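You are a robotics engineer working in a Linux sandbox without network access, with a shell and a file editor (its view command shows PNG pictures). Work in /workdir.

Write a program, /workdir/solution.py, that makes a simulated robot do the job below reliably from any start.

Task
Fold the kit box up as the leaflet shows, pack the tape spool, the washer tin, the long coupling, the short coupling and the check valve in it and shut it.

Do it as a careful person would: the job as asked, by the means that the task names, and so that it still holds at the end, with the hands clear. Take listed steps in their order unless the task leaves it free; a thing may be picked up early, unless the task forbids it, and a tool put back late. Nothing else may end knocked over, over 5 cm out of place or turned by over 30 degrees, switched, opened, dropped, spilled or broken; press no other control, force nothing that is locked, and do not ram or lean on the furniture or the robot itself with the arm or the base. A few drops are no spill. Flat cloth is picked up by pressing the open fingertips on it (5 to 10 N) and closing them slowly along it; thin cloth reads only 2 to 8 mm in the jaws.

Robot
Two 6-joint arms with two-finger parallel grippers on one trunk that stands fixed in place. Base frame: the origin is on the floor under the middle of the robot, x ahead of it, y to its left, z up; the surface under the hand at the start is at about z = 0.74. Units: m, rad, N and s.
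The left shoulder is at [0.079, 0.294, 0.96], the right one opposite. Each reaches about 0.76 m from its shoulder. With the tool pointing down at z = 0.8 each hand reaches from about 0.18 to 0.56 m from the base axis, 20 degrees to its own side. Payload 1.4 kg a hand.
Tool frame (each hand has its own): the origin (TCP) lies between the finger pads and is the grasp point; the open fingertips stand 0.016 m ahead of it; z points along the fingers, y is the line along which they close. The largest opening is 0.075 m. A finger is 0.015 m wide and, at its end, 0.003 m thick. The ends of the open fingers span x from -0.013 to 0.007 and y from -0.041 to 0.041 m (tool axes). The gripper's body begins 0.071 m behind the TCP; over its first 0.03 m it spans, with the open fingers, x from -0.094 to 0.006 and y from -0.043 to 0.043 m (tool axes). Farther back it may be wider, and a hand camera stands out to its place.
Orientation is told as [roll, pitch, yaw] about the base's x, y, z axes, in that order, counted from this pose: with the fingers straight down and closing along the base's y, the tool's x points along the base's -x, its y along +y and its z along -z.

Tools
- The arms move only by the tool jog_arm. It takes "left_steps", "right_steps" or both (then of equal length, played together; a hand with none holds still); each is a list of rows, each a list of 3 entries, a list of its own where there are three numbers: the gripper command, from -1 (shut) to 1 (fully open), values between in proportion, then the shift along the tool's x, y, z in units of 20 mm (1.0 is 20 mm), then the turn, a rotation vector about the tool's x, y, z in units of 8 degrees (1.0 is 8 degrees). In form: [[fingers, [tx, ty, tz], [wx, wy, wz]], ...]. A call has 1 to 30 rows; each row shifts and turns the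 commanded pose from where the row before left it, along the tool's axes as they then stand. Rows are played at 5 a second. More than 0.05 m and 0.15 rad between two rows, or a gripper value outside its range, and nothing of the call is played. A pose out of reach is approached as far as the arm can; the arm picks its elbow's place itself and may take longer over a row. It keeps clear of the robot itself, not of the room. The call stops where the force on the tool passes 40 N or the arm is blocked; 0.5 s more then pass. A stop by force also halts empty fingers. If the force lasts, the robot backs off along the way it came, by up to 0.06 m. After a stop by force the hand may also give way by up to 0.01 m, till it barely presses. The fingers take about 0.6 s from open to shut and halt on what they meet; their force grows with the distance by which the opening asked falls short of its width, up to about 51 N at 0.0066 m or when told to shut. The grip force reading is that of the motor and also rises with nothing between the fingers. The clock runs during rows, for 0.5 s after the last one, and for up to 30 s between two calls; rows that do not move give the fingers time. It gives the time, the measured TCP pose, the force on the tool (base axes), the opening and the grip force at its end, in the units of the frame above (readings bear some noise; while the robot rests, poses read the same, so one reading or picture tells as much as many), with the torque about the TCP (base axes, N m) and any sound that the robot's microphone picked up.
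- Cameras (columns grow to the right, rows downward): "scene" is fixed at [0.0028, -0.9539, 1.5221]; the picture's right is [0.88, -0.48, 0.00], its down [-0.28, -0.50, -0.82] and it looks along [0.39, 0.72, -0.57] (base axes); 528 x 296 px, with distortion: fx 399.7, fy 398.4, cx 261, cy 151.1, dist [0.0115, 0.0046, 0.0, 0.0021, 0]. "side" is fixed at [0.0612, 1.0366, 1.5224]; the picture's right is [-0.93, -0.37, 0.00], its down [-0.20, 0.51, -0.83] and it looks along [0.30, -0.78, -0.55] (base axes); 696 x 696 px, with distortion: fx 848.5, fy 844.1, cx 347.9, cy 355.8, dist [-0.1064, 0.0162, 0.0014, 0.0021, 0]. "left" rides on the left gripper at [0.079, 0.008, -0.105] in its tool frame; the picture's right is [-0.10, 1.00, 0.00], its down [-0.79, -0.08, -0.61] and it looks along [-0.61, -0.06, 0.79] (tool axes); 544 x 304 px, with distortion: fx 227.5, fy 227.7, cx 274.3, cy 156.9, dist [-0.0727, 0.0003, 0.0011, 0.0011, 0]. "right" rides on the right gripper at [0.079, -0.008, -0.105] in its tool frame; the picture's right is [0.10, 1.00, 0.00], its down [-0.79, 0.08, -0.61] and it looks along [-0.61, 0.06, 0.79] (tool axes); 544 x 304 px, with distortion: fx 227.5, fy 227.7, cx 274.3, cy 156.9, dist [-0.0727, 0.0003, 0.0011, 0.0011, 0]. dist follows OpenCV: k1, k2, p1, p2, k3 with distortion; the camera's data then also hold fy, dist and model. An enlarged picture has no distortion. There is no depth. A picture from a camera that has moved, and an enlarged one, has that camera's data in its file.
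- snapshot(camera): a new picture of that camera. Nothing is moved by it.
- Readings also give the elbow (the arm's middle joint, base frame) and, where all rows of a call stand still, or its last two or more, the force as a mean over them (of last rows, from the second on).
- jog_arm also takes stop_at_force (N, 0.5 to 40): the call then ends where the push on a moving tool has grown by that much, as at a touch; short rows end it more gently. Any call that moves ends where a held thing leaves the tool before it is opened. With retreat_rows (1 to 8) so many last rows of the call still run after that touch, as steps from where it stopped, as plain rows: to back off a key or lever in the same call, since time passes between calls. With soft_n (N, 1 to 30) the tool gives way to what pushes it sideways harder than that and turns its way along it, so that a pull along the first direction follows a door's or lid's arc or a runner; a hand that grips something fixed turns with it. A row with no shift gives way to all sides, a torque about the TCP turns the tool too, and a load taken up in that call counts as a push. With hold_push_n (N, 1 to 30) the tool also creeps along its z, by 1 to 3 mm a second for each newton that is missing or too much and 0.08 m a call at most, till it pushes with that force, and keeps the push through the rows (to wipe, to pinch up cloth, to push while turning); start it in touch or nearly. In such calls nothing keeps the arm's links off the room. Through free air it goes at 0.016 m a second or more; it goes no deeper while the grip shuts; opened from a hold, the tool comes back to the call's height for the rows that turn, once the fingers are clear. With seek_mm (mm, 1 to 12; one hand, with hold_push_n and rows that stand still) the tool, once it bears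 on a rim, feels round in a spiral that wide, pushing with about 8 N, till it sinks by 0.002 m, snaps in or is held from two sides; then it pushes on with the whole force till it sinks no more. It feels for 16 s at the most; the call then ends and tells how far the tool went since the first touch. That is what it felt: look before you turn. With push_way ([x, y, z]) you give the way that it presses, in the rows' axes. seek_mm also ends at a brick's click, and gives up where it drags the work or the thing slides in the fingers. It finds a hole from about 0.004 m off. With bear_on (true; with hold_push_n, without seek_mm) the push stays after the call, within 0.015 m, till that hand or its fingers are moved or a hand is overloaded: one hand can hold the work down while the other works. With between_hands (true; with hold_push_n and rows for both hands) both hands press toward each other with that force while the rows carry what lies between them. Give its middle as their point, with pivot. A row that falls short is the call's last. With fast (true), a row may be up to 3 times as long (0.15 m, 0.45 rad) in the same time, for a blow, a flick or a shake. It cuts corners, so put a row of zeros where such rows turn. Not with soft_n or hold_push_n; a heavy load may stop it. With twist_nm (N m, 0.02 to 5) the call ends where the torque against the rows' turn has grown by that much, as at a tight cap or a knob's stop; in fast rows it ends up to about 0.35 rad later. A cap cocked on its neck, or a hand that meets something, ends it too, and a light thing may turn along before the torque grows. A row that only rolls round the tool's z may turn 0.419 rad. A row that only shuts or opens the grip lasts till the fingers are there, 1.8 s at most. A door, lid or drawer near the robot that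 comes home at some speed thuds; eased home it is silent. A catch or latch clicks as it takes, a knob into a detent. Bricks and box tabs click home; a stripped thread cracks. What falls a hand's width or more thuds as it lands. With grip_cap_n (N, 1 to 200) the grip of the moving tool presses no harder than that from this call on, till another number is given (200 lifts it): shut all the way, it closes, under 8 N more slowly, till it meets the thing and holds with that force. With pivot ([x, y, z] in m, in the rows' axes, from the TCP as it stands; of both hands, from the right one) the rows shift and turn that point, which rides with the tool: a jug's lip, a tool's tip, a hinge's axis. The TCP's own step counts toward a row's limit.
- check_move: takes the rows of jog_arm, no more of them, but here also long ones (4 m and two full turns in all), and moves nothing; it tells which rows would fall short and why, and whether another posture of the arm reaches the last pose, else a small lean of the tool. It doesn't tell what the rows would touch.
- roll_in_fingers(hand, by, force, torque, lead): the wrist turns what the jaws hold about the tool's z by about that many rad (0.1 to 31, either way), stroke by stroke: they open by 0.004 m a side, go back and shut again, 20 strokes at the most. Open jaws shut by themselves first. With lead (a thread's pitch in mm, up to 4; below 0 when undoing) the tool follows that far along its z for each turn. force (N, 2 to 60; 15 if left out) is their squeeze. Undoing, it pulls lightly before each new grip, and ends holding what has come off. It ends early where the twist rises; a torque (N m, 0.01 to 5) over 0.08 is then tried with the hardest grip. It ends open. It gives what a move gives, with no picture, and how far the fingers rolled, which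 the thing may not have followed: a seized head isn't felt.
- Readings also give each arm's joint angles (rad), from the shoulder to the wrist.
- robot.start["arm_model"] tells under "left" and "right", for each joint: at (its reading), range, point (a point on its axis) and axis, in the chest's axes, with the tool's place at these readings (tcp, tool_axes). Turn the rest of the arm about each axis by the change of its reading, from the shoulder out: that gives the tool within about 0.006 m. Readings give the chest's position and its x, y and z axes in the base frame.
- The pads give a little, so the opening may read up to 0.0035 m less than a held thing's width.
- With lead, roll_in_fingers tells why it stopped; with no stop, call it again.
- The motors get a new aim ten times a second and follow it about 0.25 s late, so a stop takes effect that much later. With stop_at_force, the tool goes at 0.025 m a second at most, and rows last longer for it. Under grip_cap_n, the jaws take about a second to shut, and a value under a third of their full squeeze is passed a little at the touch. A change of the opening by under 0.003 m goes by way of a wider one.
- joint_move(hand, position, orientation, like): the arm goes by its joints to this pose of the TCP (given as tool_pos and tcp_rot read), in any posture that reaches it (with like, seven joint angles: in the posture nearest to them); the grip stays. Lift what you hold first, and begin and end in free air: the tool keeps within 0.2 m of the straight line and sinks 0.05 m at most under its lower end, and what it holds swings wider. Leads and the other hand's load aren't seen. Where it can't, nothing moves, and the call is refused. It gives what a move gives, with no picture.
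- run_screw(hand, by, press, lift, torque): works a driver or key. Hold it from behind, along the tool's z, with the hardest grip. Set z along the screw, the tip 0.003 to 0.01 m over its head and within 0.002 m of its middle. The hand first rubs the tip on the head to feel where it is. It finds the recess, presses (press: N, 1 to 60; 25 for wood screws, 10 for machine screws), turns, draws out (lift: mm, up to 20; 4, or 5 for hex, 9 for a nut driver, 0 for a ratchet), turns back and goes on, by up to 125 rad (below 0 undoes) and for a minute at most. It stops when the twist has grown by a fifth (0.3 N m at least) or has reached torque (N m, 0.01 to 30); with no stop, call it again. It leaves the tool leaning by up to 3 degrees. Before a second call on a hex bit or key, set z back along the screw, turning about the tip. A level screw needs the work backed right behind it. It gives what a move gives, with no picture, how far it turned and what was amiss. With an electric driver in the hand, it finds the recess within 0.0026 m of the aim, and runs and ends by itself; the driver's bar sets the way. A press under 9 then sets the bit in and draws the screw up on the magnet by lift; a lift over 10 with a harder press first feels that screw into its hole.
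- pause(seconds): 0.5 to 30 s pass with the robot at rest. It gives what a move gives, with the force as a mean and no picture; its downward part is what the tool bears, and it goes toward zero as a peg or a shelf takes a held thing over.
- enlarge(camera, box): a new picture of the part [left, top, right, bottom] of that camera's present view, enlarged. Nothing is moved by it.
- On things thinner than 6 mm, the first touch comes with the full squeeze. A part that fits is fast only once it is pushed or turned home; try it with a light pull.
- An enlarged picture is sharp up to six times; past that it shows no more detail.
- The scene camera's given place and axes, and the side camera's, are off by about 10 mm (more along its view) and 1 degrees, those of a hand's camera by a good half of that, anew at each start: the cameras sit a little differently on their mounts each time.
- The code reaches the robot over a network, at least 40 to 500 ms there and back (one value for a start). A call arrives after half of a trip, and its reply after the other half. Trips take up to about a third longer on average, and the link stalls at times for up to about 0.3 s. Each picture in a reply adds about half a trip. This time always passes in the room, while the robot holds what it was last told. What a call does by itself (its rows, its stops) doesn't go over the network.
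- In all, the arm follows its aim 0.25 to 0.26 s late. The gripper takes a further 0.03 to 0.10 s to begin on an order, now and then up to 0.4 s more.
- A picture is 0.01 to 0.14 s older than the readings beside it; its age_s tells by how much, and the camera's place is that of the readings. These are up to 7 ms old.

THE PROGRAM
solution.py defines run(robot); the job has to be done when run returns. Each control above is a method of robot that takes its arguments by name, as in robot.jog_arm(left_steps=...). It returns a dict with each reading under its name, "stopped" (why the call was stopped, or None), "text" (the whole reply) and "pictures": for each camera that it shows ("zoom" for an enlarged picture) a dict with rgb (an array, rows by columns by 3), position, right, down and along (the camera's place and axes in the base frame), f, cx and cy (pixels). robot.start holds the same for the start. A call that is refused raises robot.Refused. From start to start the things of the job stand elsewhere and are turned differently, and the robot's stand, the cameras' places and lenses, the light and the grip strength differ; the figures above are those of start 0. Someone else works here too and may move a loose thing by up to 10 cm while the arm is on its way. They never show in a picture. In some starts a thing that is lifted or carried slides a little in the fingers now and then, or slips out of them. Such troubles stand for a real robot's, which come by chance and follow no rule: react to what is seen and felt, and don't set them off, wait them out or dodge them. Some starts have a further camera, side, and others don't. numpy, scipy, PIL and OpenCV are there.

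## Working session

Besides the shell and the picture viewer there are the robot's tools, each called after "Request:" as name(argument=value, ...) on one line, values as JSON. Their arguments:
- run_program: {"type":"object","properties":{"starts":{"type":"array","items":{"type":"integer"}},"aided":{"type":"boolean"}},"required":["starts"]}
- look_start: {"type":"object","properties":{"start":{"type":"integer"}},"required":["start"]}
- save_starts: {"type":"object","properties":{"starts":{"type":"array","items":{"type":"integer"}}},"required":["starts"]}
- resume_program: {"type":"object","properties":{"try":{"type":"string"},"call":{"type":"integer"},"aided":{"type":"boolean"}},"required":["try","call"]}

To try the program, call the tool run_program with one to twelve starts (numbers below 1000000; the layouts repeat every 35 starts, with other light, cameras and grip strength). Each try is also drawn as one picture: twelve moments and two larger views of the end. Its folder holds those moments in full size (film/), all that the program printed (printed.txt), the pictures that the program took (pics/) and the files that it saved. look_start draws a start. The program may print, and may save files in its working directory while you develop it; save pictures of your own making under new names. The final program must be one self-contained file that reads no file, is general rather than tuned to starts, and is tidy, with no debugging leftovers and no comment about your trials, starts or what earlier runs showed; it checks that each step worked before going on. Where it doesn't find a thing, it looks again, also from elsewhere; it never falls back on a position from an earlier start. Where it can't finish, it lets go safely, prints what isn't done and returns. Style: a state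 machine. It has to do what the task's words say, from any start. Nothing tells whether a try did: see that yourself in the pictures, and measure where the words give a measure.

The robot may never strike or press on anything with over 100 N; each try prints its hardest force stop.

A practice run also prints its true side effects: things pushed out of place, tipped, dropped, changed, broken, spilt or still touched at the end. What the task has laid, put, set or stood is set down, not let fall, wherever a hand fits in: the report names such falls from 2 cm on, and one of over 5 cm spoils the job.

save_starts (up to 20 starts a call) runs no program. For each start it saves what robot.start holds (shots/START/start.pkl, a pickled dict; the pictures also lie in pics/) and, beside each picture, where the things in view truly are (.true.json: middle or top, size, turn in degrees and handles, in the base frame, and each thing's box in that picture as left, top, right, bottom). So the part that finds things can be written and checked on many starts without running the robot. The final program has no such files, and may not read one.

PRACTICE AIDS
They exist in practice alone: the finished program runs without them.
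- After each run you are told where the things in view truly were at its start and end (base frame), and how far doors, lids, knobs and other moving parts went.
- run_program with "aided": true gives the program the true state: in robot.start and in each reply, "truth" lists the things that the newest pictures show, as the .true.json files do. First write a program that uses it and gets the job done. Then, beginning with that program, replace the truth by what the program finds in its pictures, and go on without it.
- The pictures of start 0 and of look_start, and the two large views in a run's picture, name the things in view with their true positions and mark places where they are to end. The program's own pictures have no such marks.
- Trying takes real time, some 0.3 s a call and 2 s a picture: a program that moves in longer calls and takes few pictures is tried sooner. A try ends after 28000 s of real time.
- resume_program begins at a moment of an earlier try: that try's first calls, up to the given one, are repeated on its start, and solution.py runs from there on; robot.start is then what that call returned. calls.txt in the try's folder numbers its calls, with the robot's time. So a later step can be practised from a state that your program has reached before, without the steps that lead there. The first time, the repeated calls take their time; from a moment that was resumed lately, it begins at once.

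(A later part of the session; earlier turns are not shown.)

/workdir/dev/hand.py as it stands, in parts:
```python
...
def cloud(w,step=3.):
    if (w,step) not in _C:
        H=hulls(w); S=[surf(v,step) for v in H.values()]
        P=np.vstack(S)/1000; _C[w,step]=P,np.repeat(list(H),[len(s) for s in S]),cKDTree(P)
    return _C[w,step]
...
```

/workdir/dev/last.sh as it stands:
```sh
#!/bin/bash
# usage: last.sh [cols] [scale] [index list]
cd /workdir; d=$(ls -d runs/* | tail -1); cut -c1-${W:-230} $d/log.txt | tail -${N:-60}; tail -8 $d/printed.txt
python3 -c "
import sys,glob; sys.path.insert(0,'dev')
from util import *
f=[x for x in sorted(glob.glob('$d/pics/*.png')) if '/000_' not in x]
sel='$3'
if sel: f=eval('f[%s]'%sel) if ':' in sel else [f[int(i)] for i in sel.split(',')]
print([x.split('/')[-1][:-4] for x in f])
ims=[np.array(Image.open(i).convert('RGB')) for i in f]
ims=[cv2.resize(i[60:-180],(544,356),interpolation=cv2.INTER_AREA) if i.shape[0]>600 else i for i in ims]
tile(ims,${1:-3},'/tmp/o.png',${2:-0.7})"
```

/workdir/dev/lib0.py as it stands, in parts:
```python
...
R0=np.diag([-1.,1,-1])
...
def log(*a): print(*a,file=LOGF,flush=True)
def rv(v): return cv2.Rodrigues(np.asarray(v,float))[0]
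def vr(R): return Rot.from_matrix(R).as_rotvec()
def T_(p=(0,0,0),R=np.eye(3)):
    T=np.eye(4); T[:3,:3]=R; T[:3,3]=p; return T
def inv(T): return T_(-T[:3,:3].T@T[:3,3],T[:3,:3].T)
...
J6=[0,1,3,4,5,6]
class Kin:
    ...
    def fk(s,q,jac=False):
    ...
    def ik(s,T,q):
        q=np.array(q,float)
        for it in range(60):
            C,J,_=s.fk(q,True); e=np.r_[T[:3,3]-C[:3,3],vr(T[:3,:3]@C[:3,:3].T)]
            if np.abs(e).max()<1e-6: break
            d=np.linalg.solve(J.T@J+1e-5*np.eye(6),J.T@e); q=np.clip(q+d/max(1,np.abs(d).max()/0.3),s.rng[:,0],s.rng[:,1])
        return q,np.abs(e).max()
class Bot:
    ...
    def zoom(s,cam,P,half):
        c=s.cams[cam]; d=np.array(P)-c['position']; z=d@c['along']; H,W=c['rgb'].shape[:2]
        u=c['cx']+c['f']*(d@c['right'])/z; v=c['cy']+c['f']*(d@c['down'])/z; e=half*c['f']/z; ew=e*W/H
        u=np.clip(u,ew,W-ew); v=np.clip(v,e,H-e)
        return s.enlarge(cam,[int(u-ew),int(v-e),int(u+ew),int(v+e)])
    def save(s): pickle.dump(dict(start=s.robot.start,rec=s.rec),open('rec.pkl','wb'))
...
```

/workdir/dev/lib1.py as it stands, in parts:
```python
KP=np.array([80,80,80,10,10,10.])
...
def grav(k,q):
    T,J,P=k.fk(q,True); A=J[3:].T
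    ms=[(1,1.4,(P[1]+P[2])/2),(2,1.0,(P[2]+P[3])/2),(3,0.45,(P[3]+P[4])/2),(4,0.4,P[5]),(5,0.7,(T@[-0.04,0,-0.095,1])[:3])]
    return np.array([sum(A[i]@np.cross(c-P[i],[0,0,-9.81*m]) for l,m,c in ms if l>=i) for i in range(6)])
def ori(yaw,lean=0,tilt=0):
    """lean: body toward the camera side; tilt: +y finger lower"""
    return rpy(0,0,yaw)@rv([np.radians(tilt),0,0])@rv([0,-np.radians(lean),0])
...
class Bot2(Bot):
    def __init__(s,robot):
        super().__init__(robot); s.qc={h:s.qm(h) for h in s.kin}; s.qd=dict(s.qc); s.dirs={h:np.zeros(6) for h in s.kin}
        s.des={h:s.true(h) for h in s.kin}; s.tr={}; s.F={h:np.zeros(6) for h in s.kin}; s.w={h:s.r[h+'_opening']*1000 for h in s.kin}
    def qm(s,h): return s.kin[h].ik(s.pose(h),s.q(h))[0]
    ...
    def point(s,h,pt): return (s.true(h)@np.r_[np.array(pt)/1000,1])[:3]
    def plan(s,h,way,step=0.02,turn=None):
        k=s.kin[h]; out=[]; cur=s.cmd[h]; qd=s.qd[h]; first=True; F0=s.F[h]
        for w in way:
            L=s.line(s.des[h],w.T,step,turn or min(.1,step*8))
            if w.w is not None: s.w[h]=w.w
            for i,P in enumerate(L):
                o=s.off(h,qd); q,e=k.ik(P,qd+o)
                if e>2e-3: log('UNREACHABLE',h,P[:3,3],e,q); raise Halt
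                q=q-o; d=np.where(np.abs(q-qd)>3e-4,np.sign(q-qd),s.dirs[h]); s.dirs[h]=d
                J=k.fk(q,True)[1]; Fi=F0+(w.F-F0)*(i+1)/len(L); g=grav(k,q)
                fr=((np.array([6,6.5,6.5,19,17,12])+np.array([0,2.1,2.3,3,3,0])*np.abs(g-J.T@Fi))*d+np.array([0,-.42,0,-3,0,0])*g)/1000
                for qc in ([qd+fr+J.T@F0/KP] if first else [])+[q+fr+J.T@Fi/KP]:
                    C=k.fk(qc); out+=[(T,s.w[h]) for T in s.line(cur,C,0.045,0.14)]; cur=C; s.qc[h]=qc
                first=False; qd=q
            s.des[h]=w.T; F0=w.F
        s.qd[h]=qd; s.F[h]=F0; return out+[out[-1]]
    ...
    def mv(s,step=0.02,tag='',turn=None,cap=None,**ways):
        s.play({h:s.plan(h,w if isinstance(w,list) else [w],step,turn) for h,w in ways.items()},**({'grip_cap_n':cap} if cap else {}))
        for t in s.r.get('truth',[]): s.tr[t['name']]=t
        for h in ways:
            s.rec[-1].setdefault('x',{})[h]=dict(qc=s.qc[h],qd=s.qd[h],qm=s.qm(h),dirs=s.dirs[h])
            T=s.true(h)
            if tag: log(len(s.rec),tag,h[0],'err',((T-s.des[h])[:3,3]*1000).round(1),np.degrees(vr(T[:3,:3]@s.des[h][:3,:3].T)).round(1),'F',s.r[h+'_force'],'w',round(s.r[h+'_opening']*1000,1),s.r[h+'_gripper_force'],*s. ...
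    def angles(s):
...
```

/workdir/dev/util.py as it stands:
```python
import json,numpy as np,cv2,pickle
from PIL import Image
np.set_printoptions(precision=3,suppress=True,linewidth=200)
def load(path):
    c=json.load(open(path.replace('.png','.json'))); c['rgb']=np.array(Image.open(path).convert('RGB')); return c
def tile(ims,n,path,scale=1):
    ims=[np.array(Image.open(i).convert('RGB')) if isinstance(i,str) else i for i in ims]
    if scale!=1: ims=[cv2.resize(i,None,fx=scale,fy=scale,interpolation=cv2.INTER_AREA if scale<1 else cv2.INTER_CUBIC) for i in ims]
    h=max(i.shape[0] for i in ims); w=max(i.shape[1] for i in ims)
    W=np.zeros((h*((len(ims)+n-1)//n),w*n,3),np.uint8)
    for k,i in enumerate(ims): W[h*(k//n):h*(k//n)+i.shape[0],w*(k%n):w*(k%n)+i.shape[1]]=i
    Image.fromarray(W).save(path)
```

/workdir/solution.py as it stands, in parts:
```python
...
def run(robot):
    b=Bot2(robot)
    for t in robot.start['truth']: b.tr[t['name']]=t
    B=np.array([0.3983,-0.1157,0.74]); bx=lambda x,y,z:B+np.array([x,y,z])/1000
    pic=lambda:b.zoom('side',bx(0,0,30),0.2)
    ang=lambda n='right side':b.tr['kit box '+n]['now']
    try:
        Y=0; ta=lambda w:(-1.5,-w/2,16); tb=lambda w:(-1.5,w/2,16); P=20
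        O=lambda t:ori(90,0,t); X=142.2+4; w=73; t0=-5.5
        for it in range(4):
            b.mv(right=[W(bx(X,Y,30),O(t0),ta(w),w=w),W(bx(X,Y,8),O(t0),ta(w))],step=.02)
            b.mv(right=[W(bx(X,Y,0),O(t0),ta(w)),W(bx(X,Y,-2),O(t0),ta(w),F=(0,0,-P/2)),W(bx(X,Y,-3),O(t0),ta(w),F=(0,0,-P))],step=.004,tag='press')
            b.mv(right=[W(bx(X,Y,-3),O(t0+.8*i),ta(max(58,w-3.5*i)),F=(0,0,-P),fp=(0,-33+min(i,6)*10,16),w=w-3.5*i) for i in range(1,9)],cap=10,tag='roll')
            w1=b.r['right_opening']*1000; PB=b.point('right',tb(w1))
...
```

View /tmp/o.png

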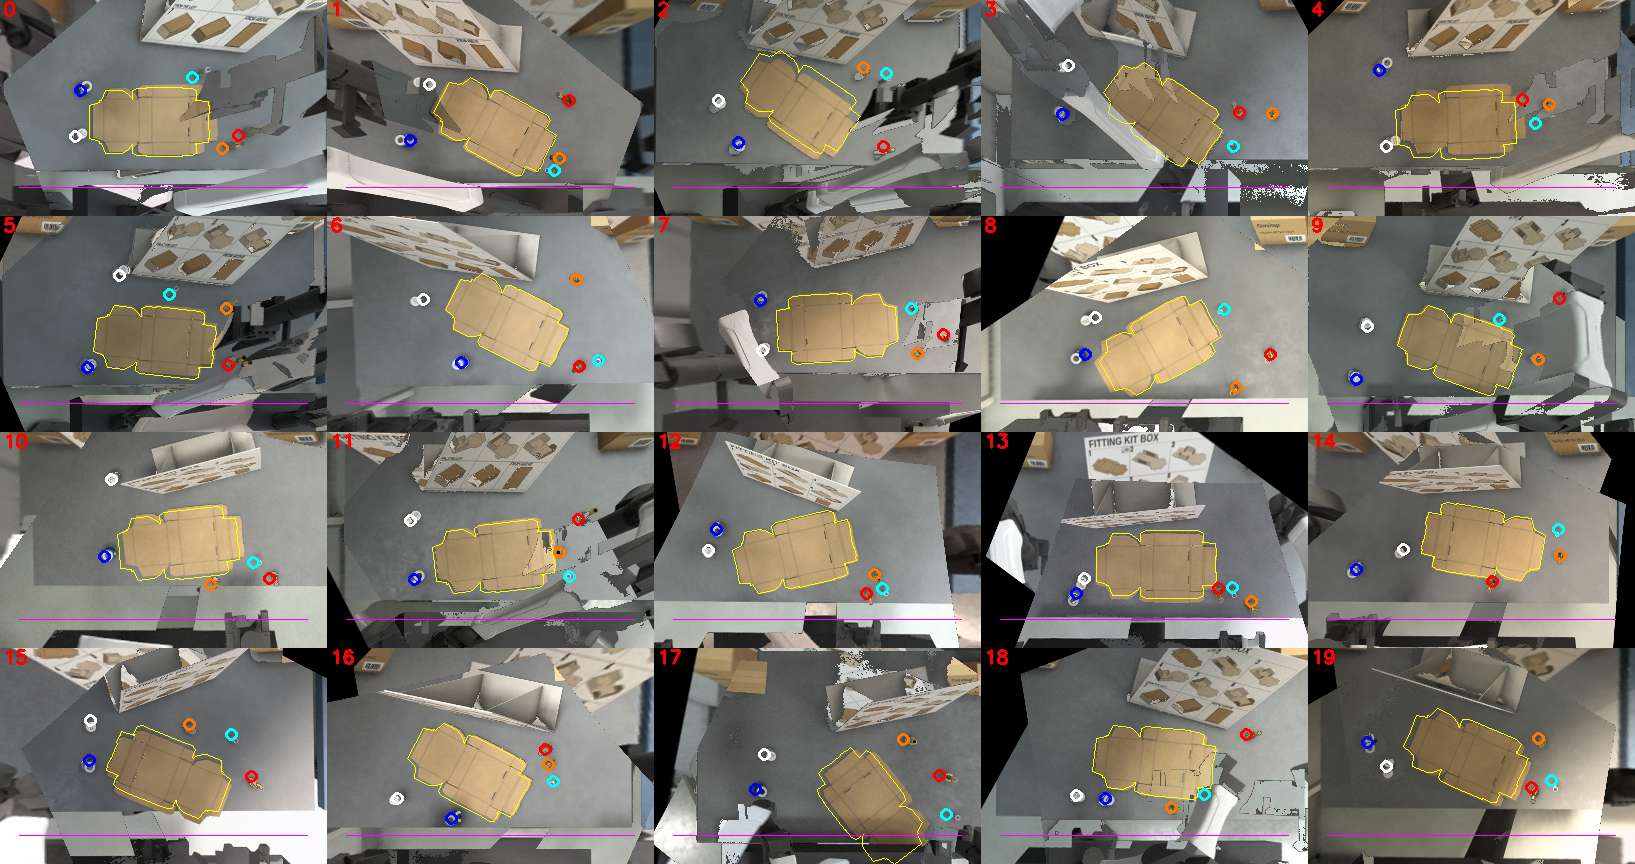

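```bash
cd /workdir
cat > dev/mk.py <<'E'
import sys,pickle,base64,glob
src=open('dev/lib0.py').read()+open('dev/lib1.py').read()
st=None
if len(sys.argv)>3:
    d=glob.glob(f'runs/{int(sys.argv[2]):03d}_*')[0]; raw=open(f'{d}/state_{sys.argv[3]}.pkl','rb').read(); st=base64.b64encode(raw).decode()
    print(d,'call',pickle.loads(raw)['calls'])
src+=f'STATE={st!r}\n'+open('dev/'+sys.argv[1]).read()
open('solution.py','w').write(src); compile(src,'s','exec')
E
cat > dev/e4.py <<'E'
import base64
TIP=(-1.5,0,16); KEYS='cmd qc qd dirs des tr F w kin'.split()
class X(Bot2):
    def __init__(s,robot):
        s.calls=0; s.stage=None
        if STATE:
            s.__dict__.update(pickle.loads(base64.b64decode(STATE))); s.robot=robot; s.r=robot.start; s.rec=[]
            s.cams={k:dict(v,rgb=np.zeros(v['rgb'])) for k,v in s.cams.items()}
        else:
            super().__init__(robot)
            for t in robot.start['truth']: s.tr[t['name']]=t
        s.find()
    def mark(s,name):
        log('==',name); pickle.dump(dict({k:getattr(s,k) for k in KEYS},stage=name,calls=s.calls+len(s.rec),cams={k:dict(v,rgb=v['rgb'].shape) for k,v in s.cams.items()}),open(f'state_{name}.pkl','wb'))
    def find(s):
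        k=s.tr['kit box']; s.B=np.r_[k['centre'][:2],.74]; s.yaw=k['yaw']; s.RB=rv([0,0,np.radians(s.yaw)])
    def at(s,p): return s.B+s.RB@np.array(p,float)/1000
    def W(s,p,o,pt=TIP,F=(0,0,0),**k): return W(s.at(p),s.RB@ori(*o),pt,F=s.RB@np.array(F,float),**k)
    def ang(s,n): return s.tr['kit box '+n]['now']
    def pic(s,p=(0,0,30),r=.2,cam='side'): s.zoom(cam,s.at(p),r)
    def angles(s):
        new={n[8:]:t['now'] for n,t in s.tr.items() if 'now' in t}; old=getattr(s,'old',{}); s.old=new
        k=s.tr['kit box']; pose=k['centre']+[k['yaw'],k['tilt']]; ch=pose!=getattr(s,'op',0); s.op=pose
        return ' '.join(f"{''.join(w[0] for w in n.split())}={a}" for n,a in new.items() if abs(a-old.get(n,0))>=.7),pose if ch else ''
def hold(b,h,p,o,P=18):
    b.mv(cap=200,**{h:[b.W((*p,80),o,w=0),b.W((*p,10),o)]})
    b.mv(step=.004,tag='hold',**{h:[b.W((*p,3),o),b.W((*p,1),o,F=(0,0,-P/2)),b.W((*p,0),o,F=(0,0,-P))]}); b.held=h,p,o
def unhold(b,h,p,o):
    b.mv(**{h:[b.W((*p,2),o,F=(0,0,-6)),b.W((*p,6),o),b.W((*p,90),o)]})
def home(b,h):
    sg=1 if h=='left' else -1
    b.mv(step=.035,cap=200,**{h:W([.33,sg*.3,.9],ori(-sg*45),w=0)})
def pinch(b,h,E,n,yaw,name,w=73):
    n=np.r_[n,0.]; sg=np.sign(ori(yaw)[:,1]@n); ta=lambda w:(-1.5,-sg*w/2,16); tb=lambda w:(-1.5,sg*w/2,16); O=lambda t:(yaw,0,sg*t); P=20; t0=-5.5
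    A=lambda z:np.r_[E,z]-4*n
    for it in range(4):
        b.find()
        b.mv(cap=200,**{h:[b.W(A(75 if it==0 else 30),O(t0),ta(w),w=w),b.W(A(8),O(t0),ta(w))]})
        b.mv(step=.004,**{h:[b.W(A(0),O(t0),ta(w)),b.W(A(-2),O(t0),ta(w),F=(0,0,-P/2)),b.W(A(-3),O(t0),ta(w),F=(0,0,-P))]})
        b.mv(cap=12,tag='roll',**{h:[b.W(A(-3),O(t0+.8*i),ta(w-min(15,3.5*i)),F=(0,0,-P),fp=(0,sg*(-33+min(i,6)*10),16),w=w-3.5*i) for i in range(1,9)]})
        w1=b.r[h+'_opening']*1000; PB=(b.point(h,tb(w1))-b.B)@b.RB*1000; T=34
        b.mv(turn=.08,tag='tilt',**{h:[b.W(PB,O(t),tb(w1),F=n*min(5,t/4)-[0,0,P],w=w1-14) for t in np.arange(4,T+1,3.75)]})
        b.mv(tag='off',**{h:[b.W(PB,O(T),tb(w1),F=(0,0,-10),w=w1+5),b.W(PB,O(T),tb(w1+5),F=(0,0,-4)),b.W(PB+[0,0,10],O(T),tb(w1+5),w=w1+15),b.W(PB+[0,0,70],O(15),tb(w1))]})
        if b.ang(name)>8: break
    b.find()
def push(b,h,C,n,yaw,L=51,lean=0):
    n=np.r_[n,0.]; sg=np.sign(ori(yaw)[:,1]@n); o=(yaw,lean,0); up=np.array([0,0,1.])
    def P(a,r,f):
        c,s=np.cos(np.radians(a)),np.sin(np.radians(a)); t=n*s+up*c
        return b.W(np.r_[C,1.5]+r*(up*s-n*c)-1.5*t,o,(-1.5,sg*3,16),F=f*(t if a>50 else n))
    S=np.r_[C,0]-n*(L+10)
    b.mv(cap=200,**{h:[b.W(S+up*75,o,w=0),b.W(S+up*4,o)]})
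    b.mv(step=.006,tag='p45',**{h:[P(2,L-2,2),P(10,L-4,4),P(22,L-6,4),P(45,L-10,3)]})
    b.mv(step=.01,tag='p140',**{h:[P(a,L-13,2.5) for a in (60,80,100,120,140,142,142,142)]})
    b.mv(tag='up',**{h:[P(125,L+5,0),P(100,80,0)]})
def ear(b,h,sx,sy):
    o=(-sy*90,25,0); P=lambda x,y,z=26:b.W((sx*x,sy*y,z),o)
    b.mv(**{h:[P(120,108,80),P(120,108)]})
    b.mv(step=.01,tag='ear90',**{h:[P(85,108),P(62,94),P(56,70)]})
    b.mv(step=.008,tag='ear135',**{h:[P(62,52),P(70,43),P(70,43)]})
    b.mv(tag='earup',**{h:[P(60,60,45),P(60,75,80)]})
HL=('left',(0,55),(-75,28)); HF=('right',(0,-55),(75,28))
def s_drag(b):
    home(b,'right'); h,p,o=HL; hold(b,*HL,P=9); d=np.array([.38,0,.74])-b.B; f=d/np.linalg.norm(d)*4
    b.mv(left=b.W((*p,1),o,F=f-[0,0,9])); b.B=b.B+d
    b.mv(step=.012,tag='drag',left=[b.W((*p,1),o,F=f-[0,0,9])]); unhold(b,*HL); b.find()
def s_pinch(b):
    pinch(b,'left',(142.2,20),(-1,0),-90,'right side'); pinch(b,'left',(-142.2,20),(1,0),-90,'left side'); home(b,'left')
def s_sides(b):
    hold(b,*HF); push(b,'left',(91.5,45),(-1,0),-90,lean=15)
    b.mv(left=b.W((0,110,80),(-90,25)))
    push(b,'left',(-91.5,45),(1,0),-90,lean=15); b.pic()
def s_ears(b):
    b.find(); ear(b,'left',-1,1); ear(b,'left',1,1); b.pic(); unhold(b,*HF); home(b,'right'); b.find(); hold(b,*HL)
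    ear(b,'right',-1,-1); ear(b,'right',1,-1); b.pic()
def s_fpinch(b):
    b.mv(right=b.W((0,-150,90),(45,10))); unhold(b,*HL); home(b,'left')
    pinch(b,'right',(0,-182.5),(0,1),0,'inner wall',w=68); b.mv(right=b.W((0,-200,80),(0,0,-20))); hold(b,*HL); b.pic()
def s_front(b): pass
def run(robot):
    b=X(robot); S=[k[2:] for k in globals() if k.startswith('s_')]
    try:
        for n in S[S.index(b.stage) if b.stage else 0:]: b.mark(n); globals()['s_'+n](b)
    except Halt: b.pic()
    finally: b.save()
E
python3 - <<'E'
s=open('/workdir/dev/lib1.py').read()
s=s.replace("""log(len(s.rec),tag,h[0],'err',((T-s.des[h])[:3,3]*1000).round(1),np.degrees(vr(T[:3,:3]@s.des[h][:3,:3].T)).round(1),'F',s.r[h+'_force'],""","""log(tag,h[0],'e',*((T-s.des[h])[:3,3]*1000).round().astype(int),'F',*np.round(s.r[h+'_force']).astype(int),""")
open('/workdir/dev/lib1.py','w').write(s)
E
python3 dev/mk.py e4.py
```

```text
(no output)
```

Request:
run_program(starts=[13], aided=true)

```text
start 13: the program crashed; ended at 0 s after 0 calls; force stops 0; side effects: none; picture: runs/021_start13/film.png
truly, at the start (base frame, m): kit box middle [0.398, -0.116, 0.741], turned 0.0 degrees; tape spool middle [0.275, 0.282, 0.748], turned 92.0 degrees; kit box inside top [0.398, -0.114, 0.743], turned 0.0 degrees; washer tin middle [0.341, 0.249, 0.75], turned -176.0 degrees; long coupling middle [0.299, -0.309, 0.761], turned 121.0 degrees; short coupling middle [0.243, -0.447, 0.754], turned 141.0 degrees; check valve middle [0.304, -0.366, 0.752], turned -172.0 degrees; kit box left front ear middle [0.28, -0.217, 0.741], turned to 0.0 degrees (shut 90.0, open 0.0); kit box inner wall middle [0.397, -0.275, 0.741], turned to 0.0 degrees (shut 90.0, open 0.0); kit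 box wall top middle [0.397, -0.247, 0.741], turned to 0.0 degrees (shut 90.0, open 0.0); kit box front wall middle [0.397, -0.218, 0.741], turned to 0.0 degrees (shut 90.0, open 0.0); kit box left side middle [0.281, -0.115, 0.741], turned to -0.0 degrees (shut 90.0, open 0.0); kit box right front ear middle [0.515, -0.219, 0.741], turned to -0.0 degrees (shut 90.0, open 0.0); kit box lid flap middle [0.4, 0.176, 0.741], turned to 0.0 degrees (shut 90.0, open 0.0); kit box right side middle [0.515, -0.116, 0.742], turned to -0.0 degrees (shut 90.0, open 0.0); kit box left back ear middle [0.282, -0.013, 0.741], turned to 0.0 degrees (shut 90.0, open 0.0)
truly, at the end (base frame, m): kit box middle [0.398, -0.116, 0.741], turned 0.0 degrees; tape spool middle [0.275, 0.282, 0.748], turned 92.0 degrees; kit box inside top [0.398, -0.114, 0.743], turned 0.0 degrees; washer tin middle [0.341, 0.249, 0.75], turned -176.0 degrees; long coupling middle [0.299, -0.309, 0.761], turned 121.0 degrees; short coupling middle [0.243, -0.447, 0.754], turned 141.0 degrees; check valve middle [0.304, -0.366, 0.752], turned -172.0 degrees; kit box left front ear middle [0.28, -0.217, 0.741], turned to 0.0 degrees (shut 90.0, open 0.0); kit box inner wall middle [0.397, -0.275, 0.741], turned to 0.0 degrees (shut 90.0, open 0.0); kit box wall top middle [0.397, -0.247, 0.741], turned to 0.0 degrees (shut 90.0, open 0.0); kit box front wall middle [0.397, -0.218, 0.741], turned to 0.0 degrees (shut 90.0, open 0.0); kit box left side middle [0.281, -0.115, 0.741], turned to -0.0 degrees (shut 90.0, open 0.0); kit box right front ear middle [0.515, -0.219, 0.741], turned to -0.0 degrees (shut 90.0, open 0.0); kit box lid flap middle [0.4, 0.176, 0.741], turned to 0.0 degrees (shut 90.0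, open 0.0); kit box right side middle [0.515, -0.116, 0.742], turned to -0.0 degrees (shut 90.0, open 0.0); kit box left back ear middle [0.282, -0.013, 0.741], turned to 0.0 degrees (shut 90.0, open 0.0)
truly, parts that move: kit box left front ear turns from 90 (shut) to 0 (open) degrees: 0 at the start, 0 to 0 on the way, 0 at the end; kit box inner wall turns from 90 (shut) to 0 (open) degrees: 0 at the start, 0 to 0 on the way, 0 at the end; kit box wall top turns from 90 (shut) to 0 (open) degrees: 0 at the start, 0 to 0 on the way, 0 at the end; kit box front wall turns from 90 (shut) to 0 (open) degrees: 0 at the start, 0 to 0 on the way, 0 at the end; kit box left side turns from 90 (shut) to 0 (open) degrees: -0 at the start, -0 to -0 on the way, -0 at the end; kit box right front ear turns from 90 (shut) to 0 (open) degrees: -0 at the start, -0 to -0 on the way, -0 at the end; kit box lid flap turns from 90 (shut) to 0 (open) degrees: 0 at the start, 0 to 0 on the way, 0 at the end; kit box right side turns from 90 (shut) to 0 (open) degrees: -0 at the start, -0 to -0 on the way, -0 at the end
Traceback (most recent call last):
  File "solution.py", line 232, in run
    for n in S[S.index(b.stage) if b.stage else 0:]: b.mark(n); globals()['s_'+n](b)
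                                                     ~~~~~~^^^
  File "solution.py", line 163, in mark
    log('==',name); pickle.dump(dict({k:getattr(s,k) for k in KEYS},stage=name,calls=s.calls+len(s.rec),cams={k:dict(v,rgb=v['rgb'].shape) for k,v in s.cams.items()}),open(f'state_{name}.pkl','wb'))
                    ~~~~~~~~~~~^^^^^^^^^^^^^^^^^^^^^^^^^^^^^^^^^^^^^^^^^^^^^^^^^^^^^^^^^^^^^^^^^^^^^^^^^^^^^^^^^^^^^^^^^^^^^^^^^^^^^^^^^^^^^^^^^^^^^^^^^^^^^^^^^^^^^^^^^^^^^^^^^^^^^^^^^^^^^^^^^^^^^^^
_pickle.PicklingError: Can't pickle <class '<run_path>.Kin'>: import of module '<run_path>' failed
```

```bash
cd /workdir; W=170 bash dev/last.sh 3 0.7
```

```text
== drag
  File "solution.py", line 232, in run
    for n in S[S.index(b.stage) if b.stage else 0:]: b.mark(n); globals()['s_'+n](b)
                                                     ~~~~~~^^^
  File "solution.py", line 163, in mark
    log('==',name); pickle.dump(dict({k:getattr(s,k) for k in KEYS},stage=name,calls=s.calls+len(s.rec),cams={k:dict(v,rgb=v['rgb'].shape) for k,v in s.cams.items()}),open(f'state_{name}.pkl','wb'))
                    ~~~~~~~~~~~^^^^^^^^^^^^^^^^^^^^^^^^^^^^^^^^^^^^^^^^^^^^^^^^^^^^^^^^^^^^^^^^^^^^^^^^^^^^^^^^^^^^^^^^^^^^^^^^^^^^^^^^^^^^^^^^^^^^^^^^^^^^^^^^^^^^^^^^^^^^^^^^^^^^^^^^^^^^^^^^^^^^^^^
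_pickle.PicklingError: Can't pickle <class '<run_path>.Kin'>: import of module '<run_path>' failed
[]Traceback (most recent call last):
  File "<string>", line 10, in <module>
    tile(ims,3,'/tmp/o.png',0.7)
    ~~~~^^^^^^^^^^^^^^^^^^^^^^^^
  File "/workdir/dev/util.py", line 9, in tile
    h=max(i.shape[0] for i in ims); w=max(i.shape[1] for i in ims)
ValueError: max() iterable argument is empty
```

```bash
cd /workdir; python3 - <<'E'
s=open('dev/e4.py').read()
s=s.replace("F w kin'","F w model'").replace("s.robot=robot; s.r=robot.start; s.rec=[]","s.robot=robot; s.r=robot.start; s.rec=[]; s.kin={h:Kin(s.model,h) for h in s.cmd}").replace("            super().__init__(robot)\n","            super().__init__(robot); s.model={'arm_model':robot.start['arm_model']}\n")
open('dev/e4.py','w').write(s)
E
cat >> dev/mk.py <<'E'
# dry run on an ideal robot
import os,numpy as np; sys.path.insert(0,'/workdir/dev'); import hand
start=pickle.load(open('runs/020_start13/rec.pkl','rb'))['start']; os.makedirs('/tmp/dry',exist_ok=True); os.chdir('/tmp/dry'); G={}; exec(src,G)
class Fake:
    def __init__(s): s.start=start; s.rows=0
    def jog_arm(s,**k):
        s.rows+=len(k.get('left_steps') or k['right_steps']); b=sys._getframe(1).f_locals['s']; r=dict(start,stopped=None,text='clock')
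        for h in b.kin:
            T=b.kin[h].fk(b.qd[h]); r[h+'_tool_pos']=T[:3,3]; r[h+'_tcp_rot']=G['Rot'].from_matrix(T[:3,:3]@G['R0']).as_euler('xyz'); r[h+'_joint angles']=np.insert(b.qd[h],2,0); r[h+'_opening']=max(0,b.w[h])/1000
        g=hand.gap(b.des['left'],max(0,round(b.w['left'])),b.des['right'],max(0,round(b.w['right'])))
        if g[0]<12: G['log']('GAP',g)
        for h in b.kin:
            P=hand.cloud(max(0,round(b.w[h])),6.)[0]@b.des[h][:3,:3].T+b.des[h][:3,3]; m=P[(P[:,2]<.91)&(P[:,2]>.79),0]
            if len(m) and m.min()<.175: G['log']('BODY',h,m.min())
        r['truth']=[dict(t,now=20) if 'now' in t else dict(t,centre=[*b.B[:2],.741],yaw=b.yaw) if t['name']=='kit box' else t for t in b.tr.values()]
        return r
    def enlarge(s,**k): return start
    snapshot=pause=enlarge
f=Fake(); G['run'](f); L=open('log.txt').read().split('\n')
print('dry rows',f.rows,' | '.join(l for l in L if l.startswith(('==','UNRE','GAP','BODY'))))
E
python3 dev/mk.py e4.py
```

```text
dry rows 72 == drag | == pinch | UNREACHABLE left [0.4752 0.0275 0.8357] 0.12027277624872539 [ 0.6176  1.2908  0.3349  1.5323  1.4714 -0.9175]
```

```bash
cd /workdir; python3 - <<'E'
s=open('dev/e4.py').read()
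a=s.index("HL=('left'"); z=s.index("def run(robot)")
s=s[:a]+'''HL=('left',(-10,55),(-60,28)); HF=('right',(0,-55),(75,28))
def s_pinch(b):
    pinch(b,'right',(142.2,-20),(-1,0),90,'right side',lean=8); pinch(b,'right',(-142.2,0),(1,0),90,'left side'); b.mv(right=b.W((0,-130,80),(90,15)))
def s_sides(b):
    hold(b,*HL); push(b,'right',(91.5,-50),(-1,0),90,lean=18)
    b.mv(right=b.W((0,-130,80),(90,25)))
    push(b,'right',(-91.5,-55),(1,0),90,lean=25); b.pic()
def s_ears(b):
    b.find(); ear(b,'right',-1,-1,(90,25)); ear(b,'right',1,-1,(70,25)); b.pic(); home(b,'right'); unhold(b,*HL); home(b,'left'); b.find(); hold(b,*HF)
    ear(b,'left',-1,1,(-80,25)); ear(b,'left',1,1,(-60,25)); b.pic()
def s_fpinch(b):
    home(b,'left'); unhold(b,*HF)
    pinch(b,'right',(0,-182.5),(0,1),0,'inner wall',w=68); b.mv(right=b.W((0,-200,80),(0,0,-20))); hold(b,*HL); b.pic()
def s_front(b): pass
'''+s[z:]
s=s.replace("name,w=73):","name,w=73,lean=0):").replace("O=lambda t:(yaw,0,sg*t)","O=lambda t:(yaw,lean,sg*t)").replace("def ear(b,h,sx,sy):\n    o=(-sy*90,25,0); ","def ear(b,h,sx,sy,o):\n    ")
open('dev/e4.py','w').write(s)
E
python3 dev/mk.py e4.py
```

```text
dry rows 610 == pinch | == sides | == ears | == fpinch | == front
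```

Request:
run_program(starts=[13], aided=true)

```text
start 13: the program ran to its end; ended at 16 s after 5 calls; force stops 0; side effects: kit box is still touched; kit box right side is still touched; picture: runs/022_start13/film.png
truly, at the start (base frame, m): kit box middle [0.398, -0.116, 0.741], turned 0.0 degrees; tape spool middle [0.275, 0.282, 0.748], turned 92.0 degrees; kit box inside top [0.398, -0.114, 0.743], turned 0.0 degrees; washer tin middle [0.341, 0.249, 0.75], turned -176.0 degrees; long coupling middle [0.299, -0.309, 0.761], turned 121.0 degrees; short coupling middle [0.243, -0.447, 0.754], turned 141.0 degrees; check valve middle [0.304, -0.366, 0.752], turned -172.0 degrees; kit box left front ear middle [0.28, -0.217, 0.741], turned to 0.0 degrees (shut 90.0, open 0.0); kit box inner wall middle [0.397, -0.275, 0.741], turned to 0.0 degrees (shut 90.0, open 0.0); kit box wall top middle [0.397, -0.247, 0.741], turned to 0.0 degrees (shut 90.0, open 0.0); kit box front wall middle [0.397, -0.218, 0.741], turned to 0.0 degrees (shut 90.0, open 0.0); kit box left side middle [0.281, -0.115, 0.741], turned to -0.0 degrees (shut 90.0, open 0.0); kit box right front ear middle [0.515, -0.219, 0.741], turned to -0.0 degrees (shut 90.0, open 0.0); kit box lid flap middle [0.4, 0.176, 0.741], turned to 0.0 degrees (shut 90.0, open 0.0); kit box right side middle [0.515, -0.116, 0.742], turned to -0.0 degrees (shut 90.0, open 0.0); kit box left back ear middle [0.282, -0.013, 0.741], turned to 0.0 degrees (shut 90.0, open 0.0)
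truly, at the end (base frame, m): kit box middle [0.395, -0.116, 0.741], turned 0.0 degrees; tape spool middle [0.275, 0.282, 0.748], turned 92.0 degrees; kit box inside top [0.395, -0.115, 0.743], turned 0.0 degrees; washer tin middle [0.341, 0.249, 0.75], turned -176.0 degrees; long coupling middle [0.297, -0.31, 0.761], turned 122.0 degrees; short coupling middle [0.243, -0.447, 0.754], turned 141.0 degrees; check valve middle [0.304, -0.366, 0.752], turned -172.0 degrees; kit box right side middle [0.512, -0.116, 0.746], turned to 9.6 degrees (shut 90.0, open 0.0); kit box right front ear middle [0.512, -0.219, 0.746], turned to 0.0 degrees (shut 90.0, open 0.0); kit box right back ear middle [0.512, -0.014, 0.746], turned to 0.0 degrees (shut 90.0, open 0.0); kit box front wall middle [0.396, -0.219, 0.742], turned to 0.2 degrees (shut 90.0, open 0.0); kit box wall top middle [0.396, -0.248, 0.742], turned to 0.0 degrees (shut 90.0, open 0.0); kit box back wall middle [0.395, -0.014, 0.742], turned to 0.0 degrees (shut 90.0, open 0.0); kit box inner wall middle [0.396, -0.276, 0.742], turned to 0.0 degrees (shut 90.0, open 0.0); kit box left side middle [0.278, -0.117, 0.742], turned to -0.0 degrees (shut 90.0, open 0.0); leaflet middle [0.679, -0.001, 0.873], turned -84.0 degrees
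truly, parts that move: kit box left front ear turns from 90 (shut) to 0 (open) degrees: 0 at the start, 0 to 0 on the way, 0 at the end; kit box inner wall turns from 90 (shut) to 0 (open) degrees: 0 at the start, 0 to 0 on the way, 0 at the end; kit box wall top turns from 90 (shut) to 0 (open) degrees: 0 at the start, 0 to 0 on the way, 0 at the end; kit box front wall turns from 90 (shut) to 0 (open) degrees: 0 at the start, 0 to 0.2 on the way, 0.2 at the end; kit box left side turns from 90 (shut) to 0 (open) degrees: -0 at the start, -0 to -0 on the way, -0 at the end; kit box right front ear turns from 90 (shut) to 0 (open) degrees: -0 at the start, -0 to -0 on the way, 0 at the end; kit box lid flap turns from 90 (shut) to 0 (open) degrees: 0 at the start, 0 to 0 on the way, 0 at the end; kit box right side turns from 90 (shut) to 0 (open) degrees: -0 at the start, -0 to 9.6 on the way, 9.6 at the end
```

```bash
cd /workdir; W=170 bash dev/last.sh 3 0.7
```

```text
== pinch
roll r e -5 0 0 F 6 2 20 w 55.7 11.5 rs=2.3 [0.399, -0.116, 0.741, 0.0, 0]
   TEXT ['stops so far: 1', 'stopped in row 11 (right hand): the arm was blocked (hand on something outside); the commanded pose is now the measured one']
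['007_zoom']
```

```bash
cd /workdir; cat > dev/offs.py <<'E'
import os,sys; os.chdir('/tmp'); exec(open('/workdir/dev/lib0.py').read()+open('/workdir/dev/lib1.py').read()); os.chdir('/workdir')
import glob
for d in sorted(glob.glob('runs/01[4789]*')+glob.glob('runs/02[02]*')):
    D=pickle.load(open(d+'/rec.pkl','rb')); rec=D['rec']; out=[]
    for e in rec:
      if e['kind']!='move': continue
      for h in ('left','right'):
        k=Kin(D['start'],h)
        r=e['r']; T=T_(r[h+'_tool_pos'],Rot.from_euler('xyz',r[h+'_tcp_rot']).as_matrix()@R0); E=inv(T)@e['cmd'][h]; q=np.array(r[h+'_joint angles'])[J6]
        out.append((round(np.linalg.norm(E[:3,3])*1000),round(float(np.linalg.norm(vr(E[:3,:3]))),2),bool(r['stopped']),(k.ik(e['cmd'][h],q)[0]-q).round(2),T[:3,3],e['cmd'][h][:3,3]))
    print(d[5:8],*sorted(out,key=lambda x:-x[0])[0])
E
python3 dev/offs.py
```

```text
014 91 0.28 False [ 0.    0.07  0.06  0.15 -0.07  0.03] [ 0.4985 -0.1296  0.7821] [ 0.4371 -0.1551  0.7194]
017 115 0.24 False [ 0.1   0.33 -0.21 -0.15 -0.04 -0.13] [0.3364 0.0062 0.8383] [ 0.3377 -0.0665  0.7498]
018 162 0.5 True [ 0.02  0.14  0.09  0.27 -0.15  0.07] [ 0.4941 -0.1018  0.7824] [ 0.383  -0.1517  0.6753]
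019 105 0.31 False [ 0.01  0.1   0.06  0.15 -0.08  0.03] [ 0.4894 -0.1007  0.7758] [ 0.4229 -0.1327  0.7009]
020 110 0.3 False [-0.    0.13  0.07  0.09  0.04 -0.02] [ 0.3571 -0.0398  0.7552] [0.303  0.0264 0.6862]
022 165 0.51 True [ 0.02  0.12  0.1   0.29 -0.09  0.06] [ 0.498  -0.1266  0.7775] [ 0.3703 -0.1745  0.6854]
```

```bash
cd /workdir; python3 - <<'E'
s=open('dev/lib1.py').read()
s=s.replace("g=grav(k,q)\n","g=grav(k,q); lim=lambda F:F/max(1,np.linalg.norm(J[:3]@(J.T@F/KP))/.108); Fi=lim(Fi)\n").replace("J.T@F0/KP","J.T@lim(F0)/KP")
open('dev/lib1.py','w').write(s)
s=open('dev/e4.py').read()
s=s.replace("n*min(5,t/4)","n*min(3,t/5)")
open('dev/e4.py','w').write(s)
E
python3 dev/mk.py e4.py
```

```text
dry rows 607 == pinch | == sides | == ears | == fpinch | == front
```

Request:
run_program(starts=[13], aided=true)

```text
start 13: the program ran to its end; ended at 41 s after 14 calls; force stops 1, the hardest at 40 N; side effects: kit box is still touched; kit box left side is still touched; picture: runs/023_start13/film.png
truly, at the start (base frame, m): kit box middle [0.398, -0.116, 0.741], turned 0.0 degrees; tape spool middle [0.275, 0.282, 0.748], turned 92.0 degrees; kit box inside top [0.398, -0.114, 0.743], turned 0.0 degrees; washer tin middle [0.341, 0.249, 0.75], turned -176.0 degrees; long coupling middle [0.299, -0.309, 0.761], turned 121.0 degrees; short coupling middle [0.243, -0.447, 0.754], turned 141.0 degrees; check valve middle [0.304, -0.366, 0.752], turned -172.0 degrees; kit box left front ear middle [0.28, -0.217, 0.741], turned to 0.0 degrees (shut 90.0, open 0.0); kit box inner wall middle [0.397, -0.275, 0.741], turned to 0.0 degrees (shut 90.0, open 0.0); kit box wall top middle [0.397, -0.247, 0.741], turned to 0.0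 degrees (shut 90.0, open 0.0); kit box front wall middle [0.397, -0.218, 0.741], turned to 0.0 degrees (shut 90.0, open 0.0); kit box left side middle [0.281, -0.115, 0.741], turned to -0.0 degrees (shut 90.0, open 0.0); kit box right front ear middle [0.515, -0.219, 0.741], turned to -0.0 degrees (shut 90.0, open 0.0); kit box lid flap middle [0.4, 0.176, 0.741], turned to 0.0 degrees (shut 90.0, open 0.0); kit box right side middle [0.515, -0.116, 0.742], turned to -0.0 degrees (shut 90.0, open 0.0); kit box left back ear middle [0.282, -0.013, 0.741], turned to 0.0 degrees (shut 90.0, open 0.0)
truly, at the end (base frame, m): kit box middle [0.395, -0.115, 0.741], turned 0.0 degrees; tape spool middle [0.275, 0.282, 0.748], turned 92.0 degrees; kit box inside top [0.395, -0.113, 0.743], turned 0.0 degrees; washer tin middle [0.341, 0.249, 0.75], turned -176.0 degrees; long coupling middle [0.298, -0.31, 0.761], turned 122.0 degrees; short coupling middle [0.243, -0.447, 0.754], turned 141.0 degrees; check valve middle [0.304, -0.366, 0.752], turned -172.0 degrees; kit box left side middle [0.278, -0.115, 0.742], turned to 0.1 degrees (shut 90.0, open 0.0); kit box left front ear middle [0.278, -0.217, 0.742], turned to 0.1 degrees (shut 90.0, open 0.0); kit box left back ear middle [0.278, -0.013, 0.742], turned to 0.1 degrees (shut 90.0, open 0.0); kit box front wall middle [0.395, -0.217, 0.742], turned to 0.2 degrees (shut 90.0, open 0.0); kit box back wall middle [0.395, -0.013, 0.742], turned to 0.0 degrees (shut 90.0, open 0.0); kit box wall top middle [0.395, -0.246, 0.742], turned to 0.1 degrees (shut 90.0, open 0.0); kit box inner wall middle [0.394, -0.275, 0.742], turned to 0.0 degrees (shut 90.0, open 0.0); kit box left lid wing middle [0.289, 0.088, 0.742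], turned to 0.0 degrees (shut 90.0, open 0.0); kit box right side middle [0.511, -0.115, 0.749], turned to 16.5 degrees (shut 90.0, open 0.0)
truly, parts that move: kit box left front ear turns from 90 (shut) to 0 (open) degrees: 0 at the start, 0 to 0.1 on the way, 0.1 at the end; kit box inner wall turns from 90 (shut) to 0 (open) degrees: 0 at the start, 0 to 0 on the way, 0 at the end; kit box wall top turns from 90 (shut) to 0 (open) degrees: 0 at the start, 0 to 0.1 on the way, 0.1 at the end; kit box front wall turns from 90 (shut) to 0 (open) degrees: 0 at the start, 0 to 0.2 on the way, 0.2 at the end; kit box left side turns from 90 (shut) to 0 (open) degrees: -0 at the start, -0 to 0.1 on the way, 0.1 at the end; kit box right front ear turns from 90 (shut) to 0 (open) degrees: -0 at the start, -0 to -0 on the way, 0 at the end; kit box lid flap turns from 90 (shut) to 0 (open) degrees: 0 at the start, 0 to 0 on the way, 0 at the end; kit box right side turns from 90 (shut) to 0 (open) degrees: -0 at the start, -0 to 43.7 on the way, 16.5 at the end
```

```bash
cd /workdir; W=170 bash dev/last.sh 3 0.7
```

```text
== pinch
roll r e -5 -1 0 F 6 2 20 w 55.4 12.4 rs=2.2 [0.399, -0.116, 0.741, 0.0, 0]
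tilt r e -7 1 -3 F 3 2 14 w 42.2 0.2 rs=6.8 [0.398, -0.116, 0.741, 0.0, 0]
off r e 3 0 3 F -7 -4 0 w 70.4 0.0  [0.398, -0.115, 0.741, 0.0, 0]
roll r e -4 0 0 F 5 2 19 w 53.8 9.5 rs=9.7 [0.399, -0.116, 0.741, 0.0, 0]
tilt r e -4 1 -2 F 4 2 12 w 46.7 14.7 rs=43.7 [0.398, -0.116, 0.741, 0.0, 0]
off r e 5 1 3 F -6 -2 0 w 69.1 0.0 rs=16.5 [0.395, -0.115, 0.742, 0.0, 0]
   TEXT ['stops so far: 1, the hardest at 40 N', 'stopped in row 7 (right hand): the force on the tool passed its limit at 40 N (the readings are from after the stop); th
['020_zoom']
```

```bash
cd /workdir; cat > /tmp/a.py <<'E'
import os,sys; os.chdir('/tmp'); exec(open('/workdir/dev/lib0.py').read()+open('/workdir/dev/lib1.py').read()); os.chdir('/workdir')
D=pickle.load(open('runs/023_start13/rec.pkl','rb')); k=Kin(D['start'],'right')
for i in (1,6,11,12):
    e=D['rec'][i]; r=e['r']; q=np.array(r['right_joint angles'])[J6]; T,J,P=k.fk(q,True); C=J[:3]@np.diag(1/KP)@J[:3].T
    print(i,q,T[:3,3],e['cmd']['right'][:3,3],r['right_force'],r['right_ft_torque']); print(' K',np.linalg.inv(C)[2].round(),'tau',J.T@np.r_[r['right_force'],r['right_ft_torque']],'kp dq',KP*(k.ik(e['cmd']['right'],q)[0]-q))
print(r['text'][-420:])
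E
python3 /tmp/a.py
```

```text
1 [ 0.401  1.127  0.972  1.066  1.41  -1.255] [ 0.5085 -0.1258  0.7573] [ 0.4545 -0.1359  0.6894] [1.0, -0.7, 20.3] [-0.1, -0.62, -0.08]
 K [-66. -12. 332.] tau [ -0.5681 -10.0186  -5.2523  -0.297    0.808    0.0246] kp dq [ 0.1738 10.2164  5.0855  0.0886 -0.6416 -0.078 ]
6 [ 0.398  1.127  0.969  1.063  1.41  -1.255] [ 0.5105 -0.1265  0.7579] [ 0.4565 -0.1397  0.6893] [-0.5, -0.3, 18.8] [-0.17, -0.57, -0.05]
 K [-67. -13. 331.] tau [-0.0984 -9.0388 -4.4913  0.0181  0.6675  0.0599] kp dq [-0.397  10.3753  5.0242  0.1339 -0.6429 -0.059 ]
11 [ 0.866  0.471  2.227  0.34   1.651 -0.799] [ 0.2841 -0.1057  0.7606] [ 0.2726 -0.115   0.7336] [-0.5, -0.8, 22.8] [-0.01, 1.01, 0.0]
 K [-241.    7.  940.] tau [-0.0821 -5.3814 -2.4305  1.021   0.2845 -0.0797] kp dq [-0.1543  6.0529  3.0628 -0.8007 -0.1644  0.1831]
12 [ 0.852  0.485  2.204  0.38   1.614 -0.81 ] [ 0.2812 -0.1065  0.7592] [ 0.2443 -0.119   0.7287] [-0.6, -0.1, 5.1] [0.09, -0.22, -0.01]
 K [-201.   10.  916.] tau [ 0.084  -1.5018 -0.7643 -0.0337  0.2434  0.0196] kp dq [-2.419   9.3239 -1.0962  0.6237 -1.6827 -0.2899]
4, -0.81]
right_elbow: [0.1542, -0.1919, 1.1941]
right joints allow a turn about the tool's z of: [2.967, -1.222]
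chest position: [-0.0001, -0.0, 0.96]
chest axes: [[1.0, 0.0, 0.0001], [0.0, 1.0, 0.0], [-0.0001, 0.0, 1.0]]
stops so far: 1, the hardest at 40 N
stopped in row 7 (right hand): the force on the tool passed its limit at 40 N (the readings are from after the stop); the commanded pose is now the measured one
```

```bash
cd /workdir; sed -i 's/^                first=False; qd=q/                if DEBUG: log("IMP",h,d,np.linalg.solve(J.T,KP*(qc-q)).round(1))\n&/; 1i DEBUG=0' dev/lib1.py; sed -i 's/^DEBUG=0/DEBUG=1/' dev/lib1.py; python3 dev/mk.py e4.py; sed -i 's/^DEBUG=1/DEBUG=0/' dev/lib1.py; grep -B11 '^roll' /tmp/dry/log.txt | sed -n 14,25p
```

```text
dry rows 607 == pinch | == sides | == ears | == fpinch | == front
IMP right [ 1.  1.  1. -1.  1.  1.] [-2.6 -0.1 -6.3 -0.1 -1.  -0. ]
IMP right [ 1.  1.  1. -1.  1.  1.] [ -2.6  -0.1 -14.8  -0.   -1.3  -0. ]
IMP right [ 1.  1.  1. -1.  1.  1.] [ -2.6  -0.1 -23.3   0.   -1.6  -0. ]
IMP right [-1.  1. -1.  1. -1. -1.] [  4.7   2.5 -20.8  -0.8   0.8  -0.1]
IMP right [-1.  1. -1.  1. -1. -1.] [  4.6   2.4 -20.8  -0.7   1.   -0.1]
IMP right [-1.  1. -1.  1. -1. -1.] [  4.6   2.3 -20.8  -0.7   1.2  -0.1]
IMP right [-1.  1. -1.  1. -1. -1.] [  4.5   2.2 -20.7  -0.7   1.4  -0.1]
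IMP right [-1.  1. -1.  1. -1. -1.] [  4.4   2.1 -20.7  -0.6   1.6  -0.1]
IMP right [-1.  1. -1.  1. -1. -1.] [  4.4   2.  -20.7  -0.6   1.8  -0.1]
IMP right [-1.  1. -1.  1. -1. -1.] [  4.4   2.  -20.7  -0.6   1.8  -0.1]
IMP right [-1.  1. -1.  1. -1. -1.] [  4.5   2.  -20.7  -0.6   1.8  -0.1]
roll r e 0 0 0 F 0 0 0 w 45.0 0.0  
```

```bash
cd /workdir
python3 - <<'E'
s=open('dev/e4.py').read()
s=s.replace("P=20; t0=-5.5","P=17.5; t0=-5.5").replace("A(-2)","A(-.5)").replace("A(-3)","A(-1)").replace("cap=12,tag='roll'","cap=11,tag='roll'")
open('dev/e4.py','w').write(s)
E
python3 dev/mk.py e4.py
```

```text
dry rows 607 == pinch | == sides | == ears | == fpinch | == front
```

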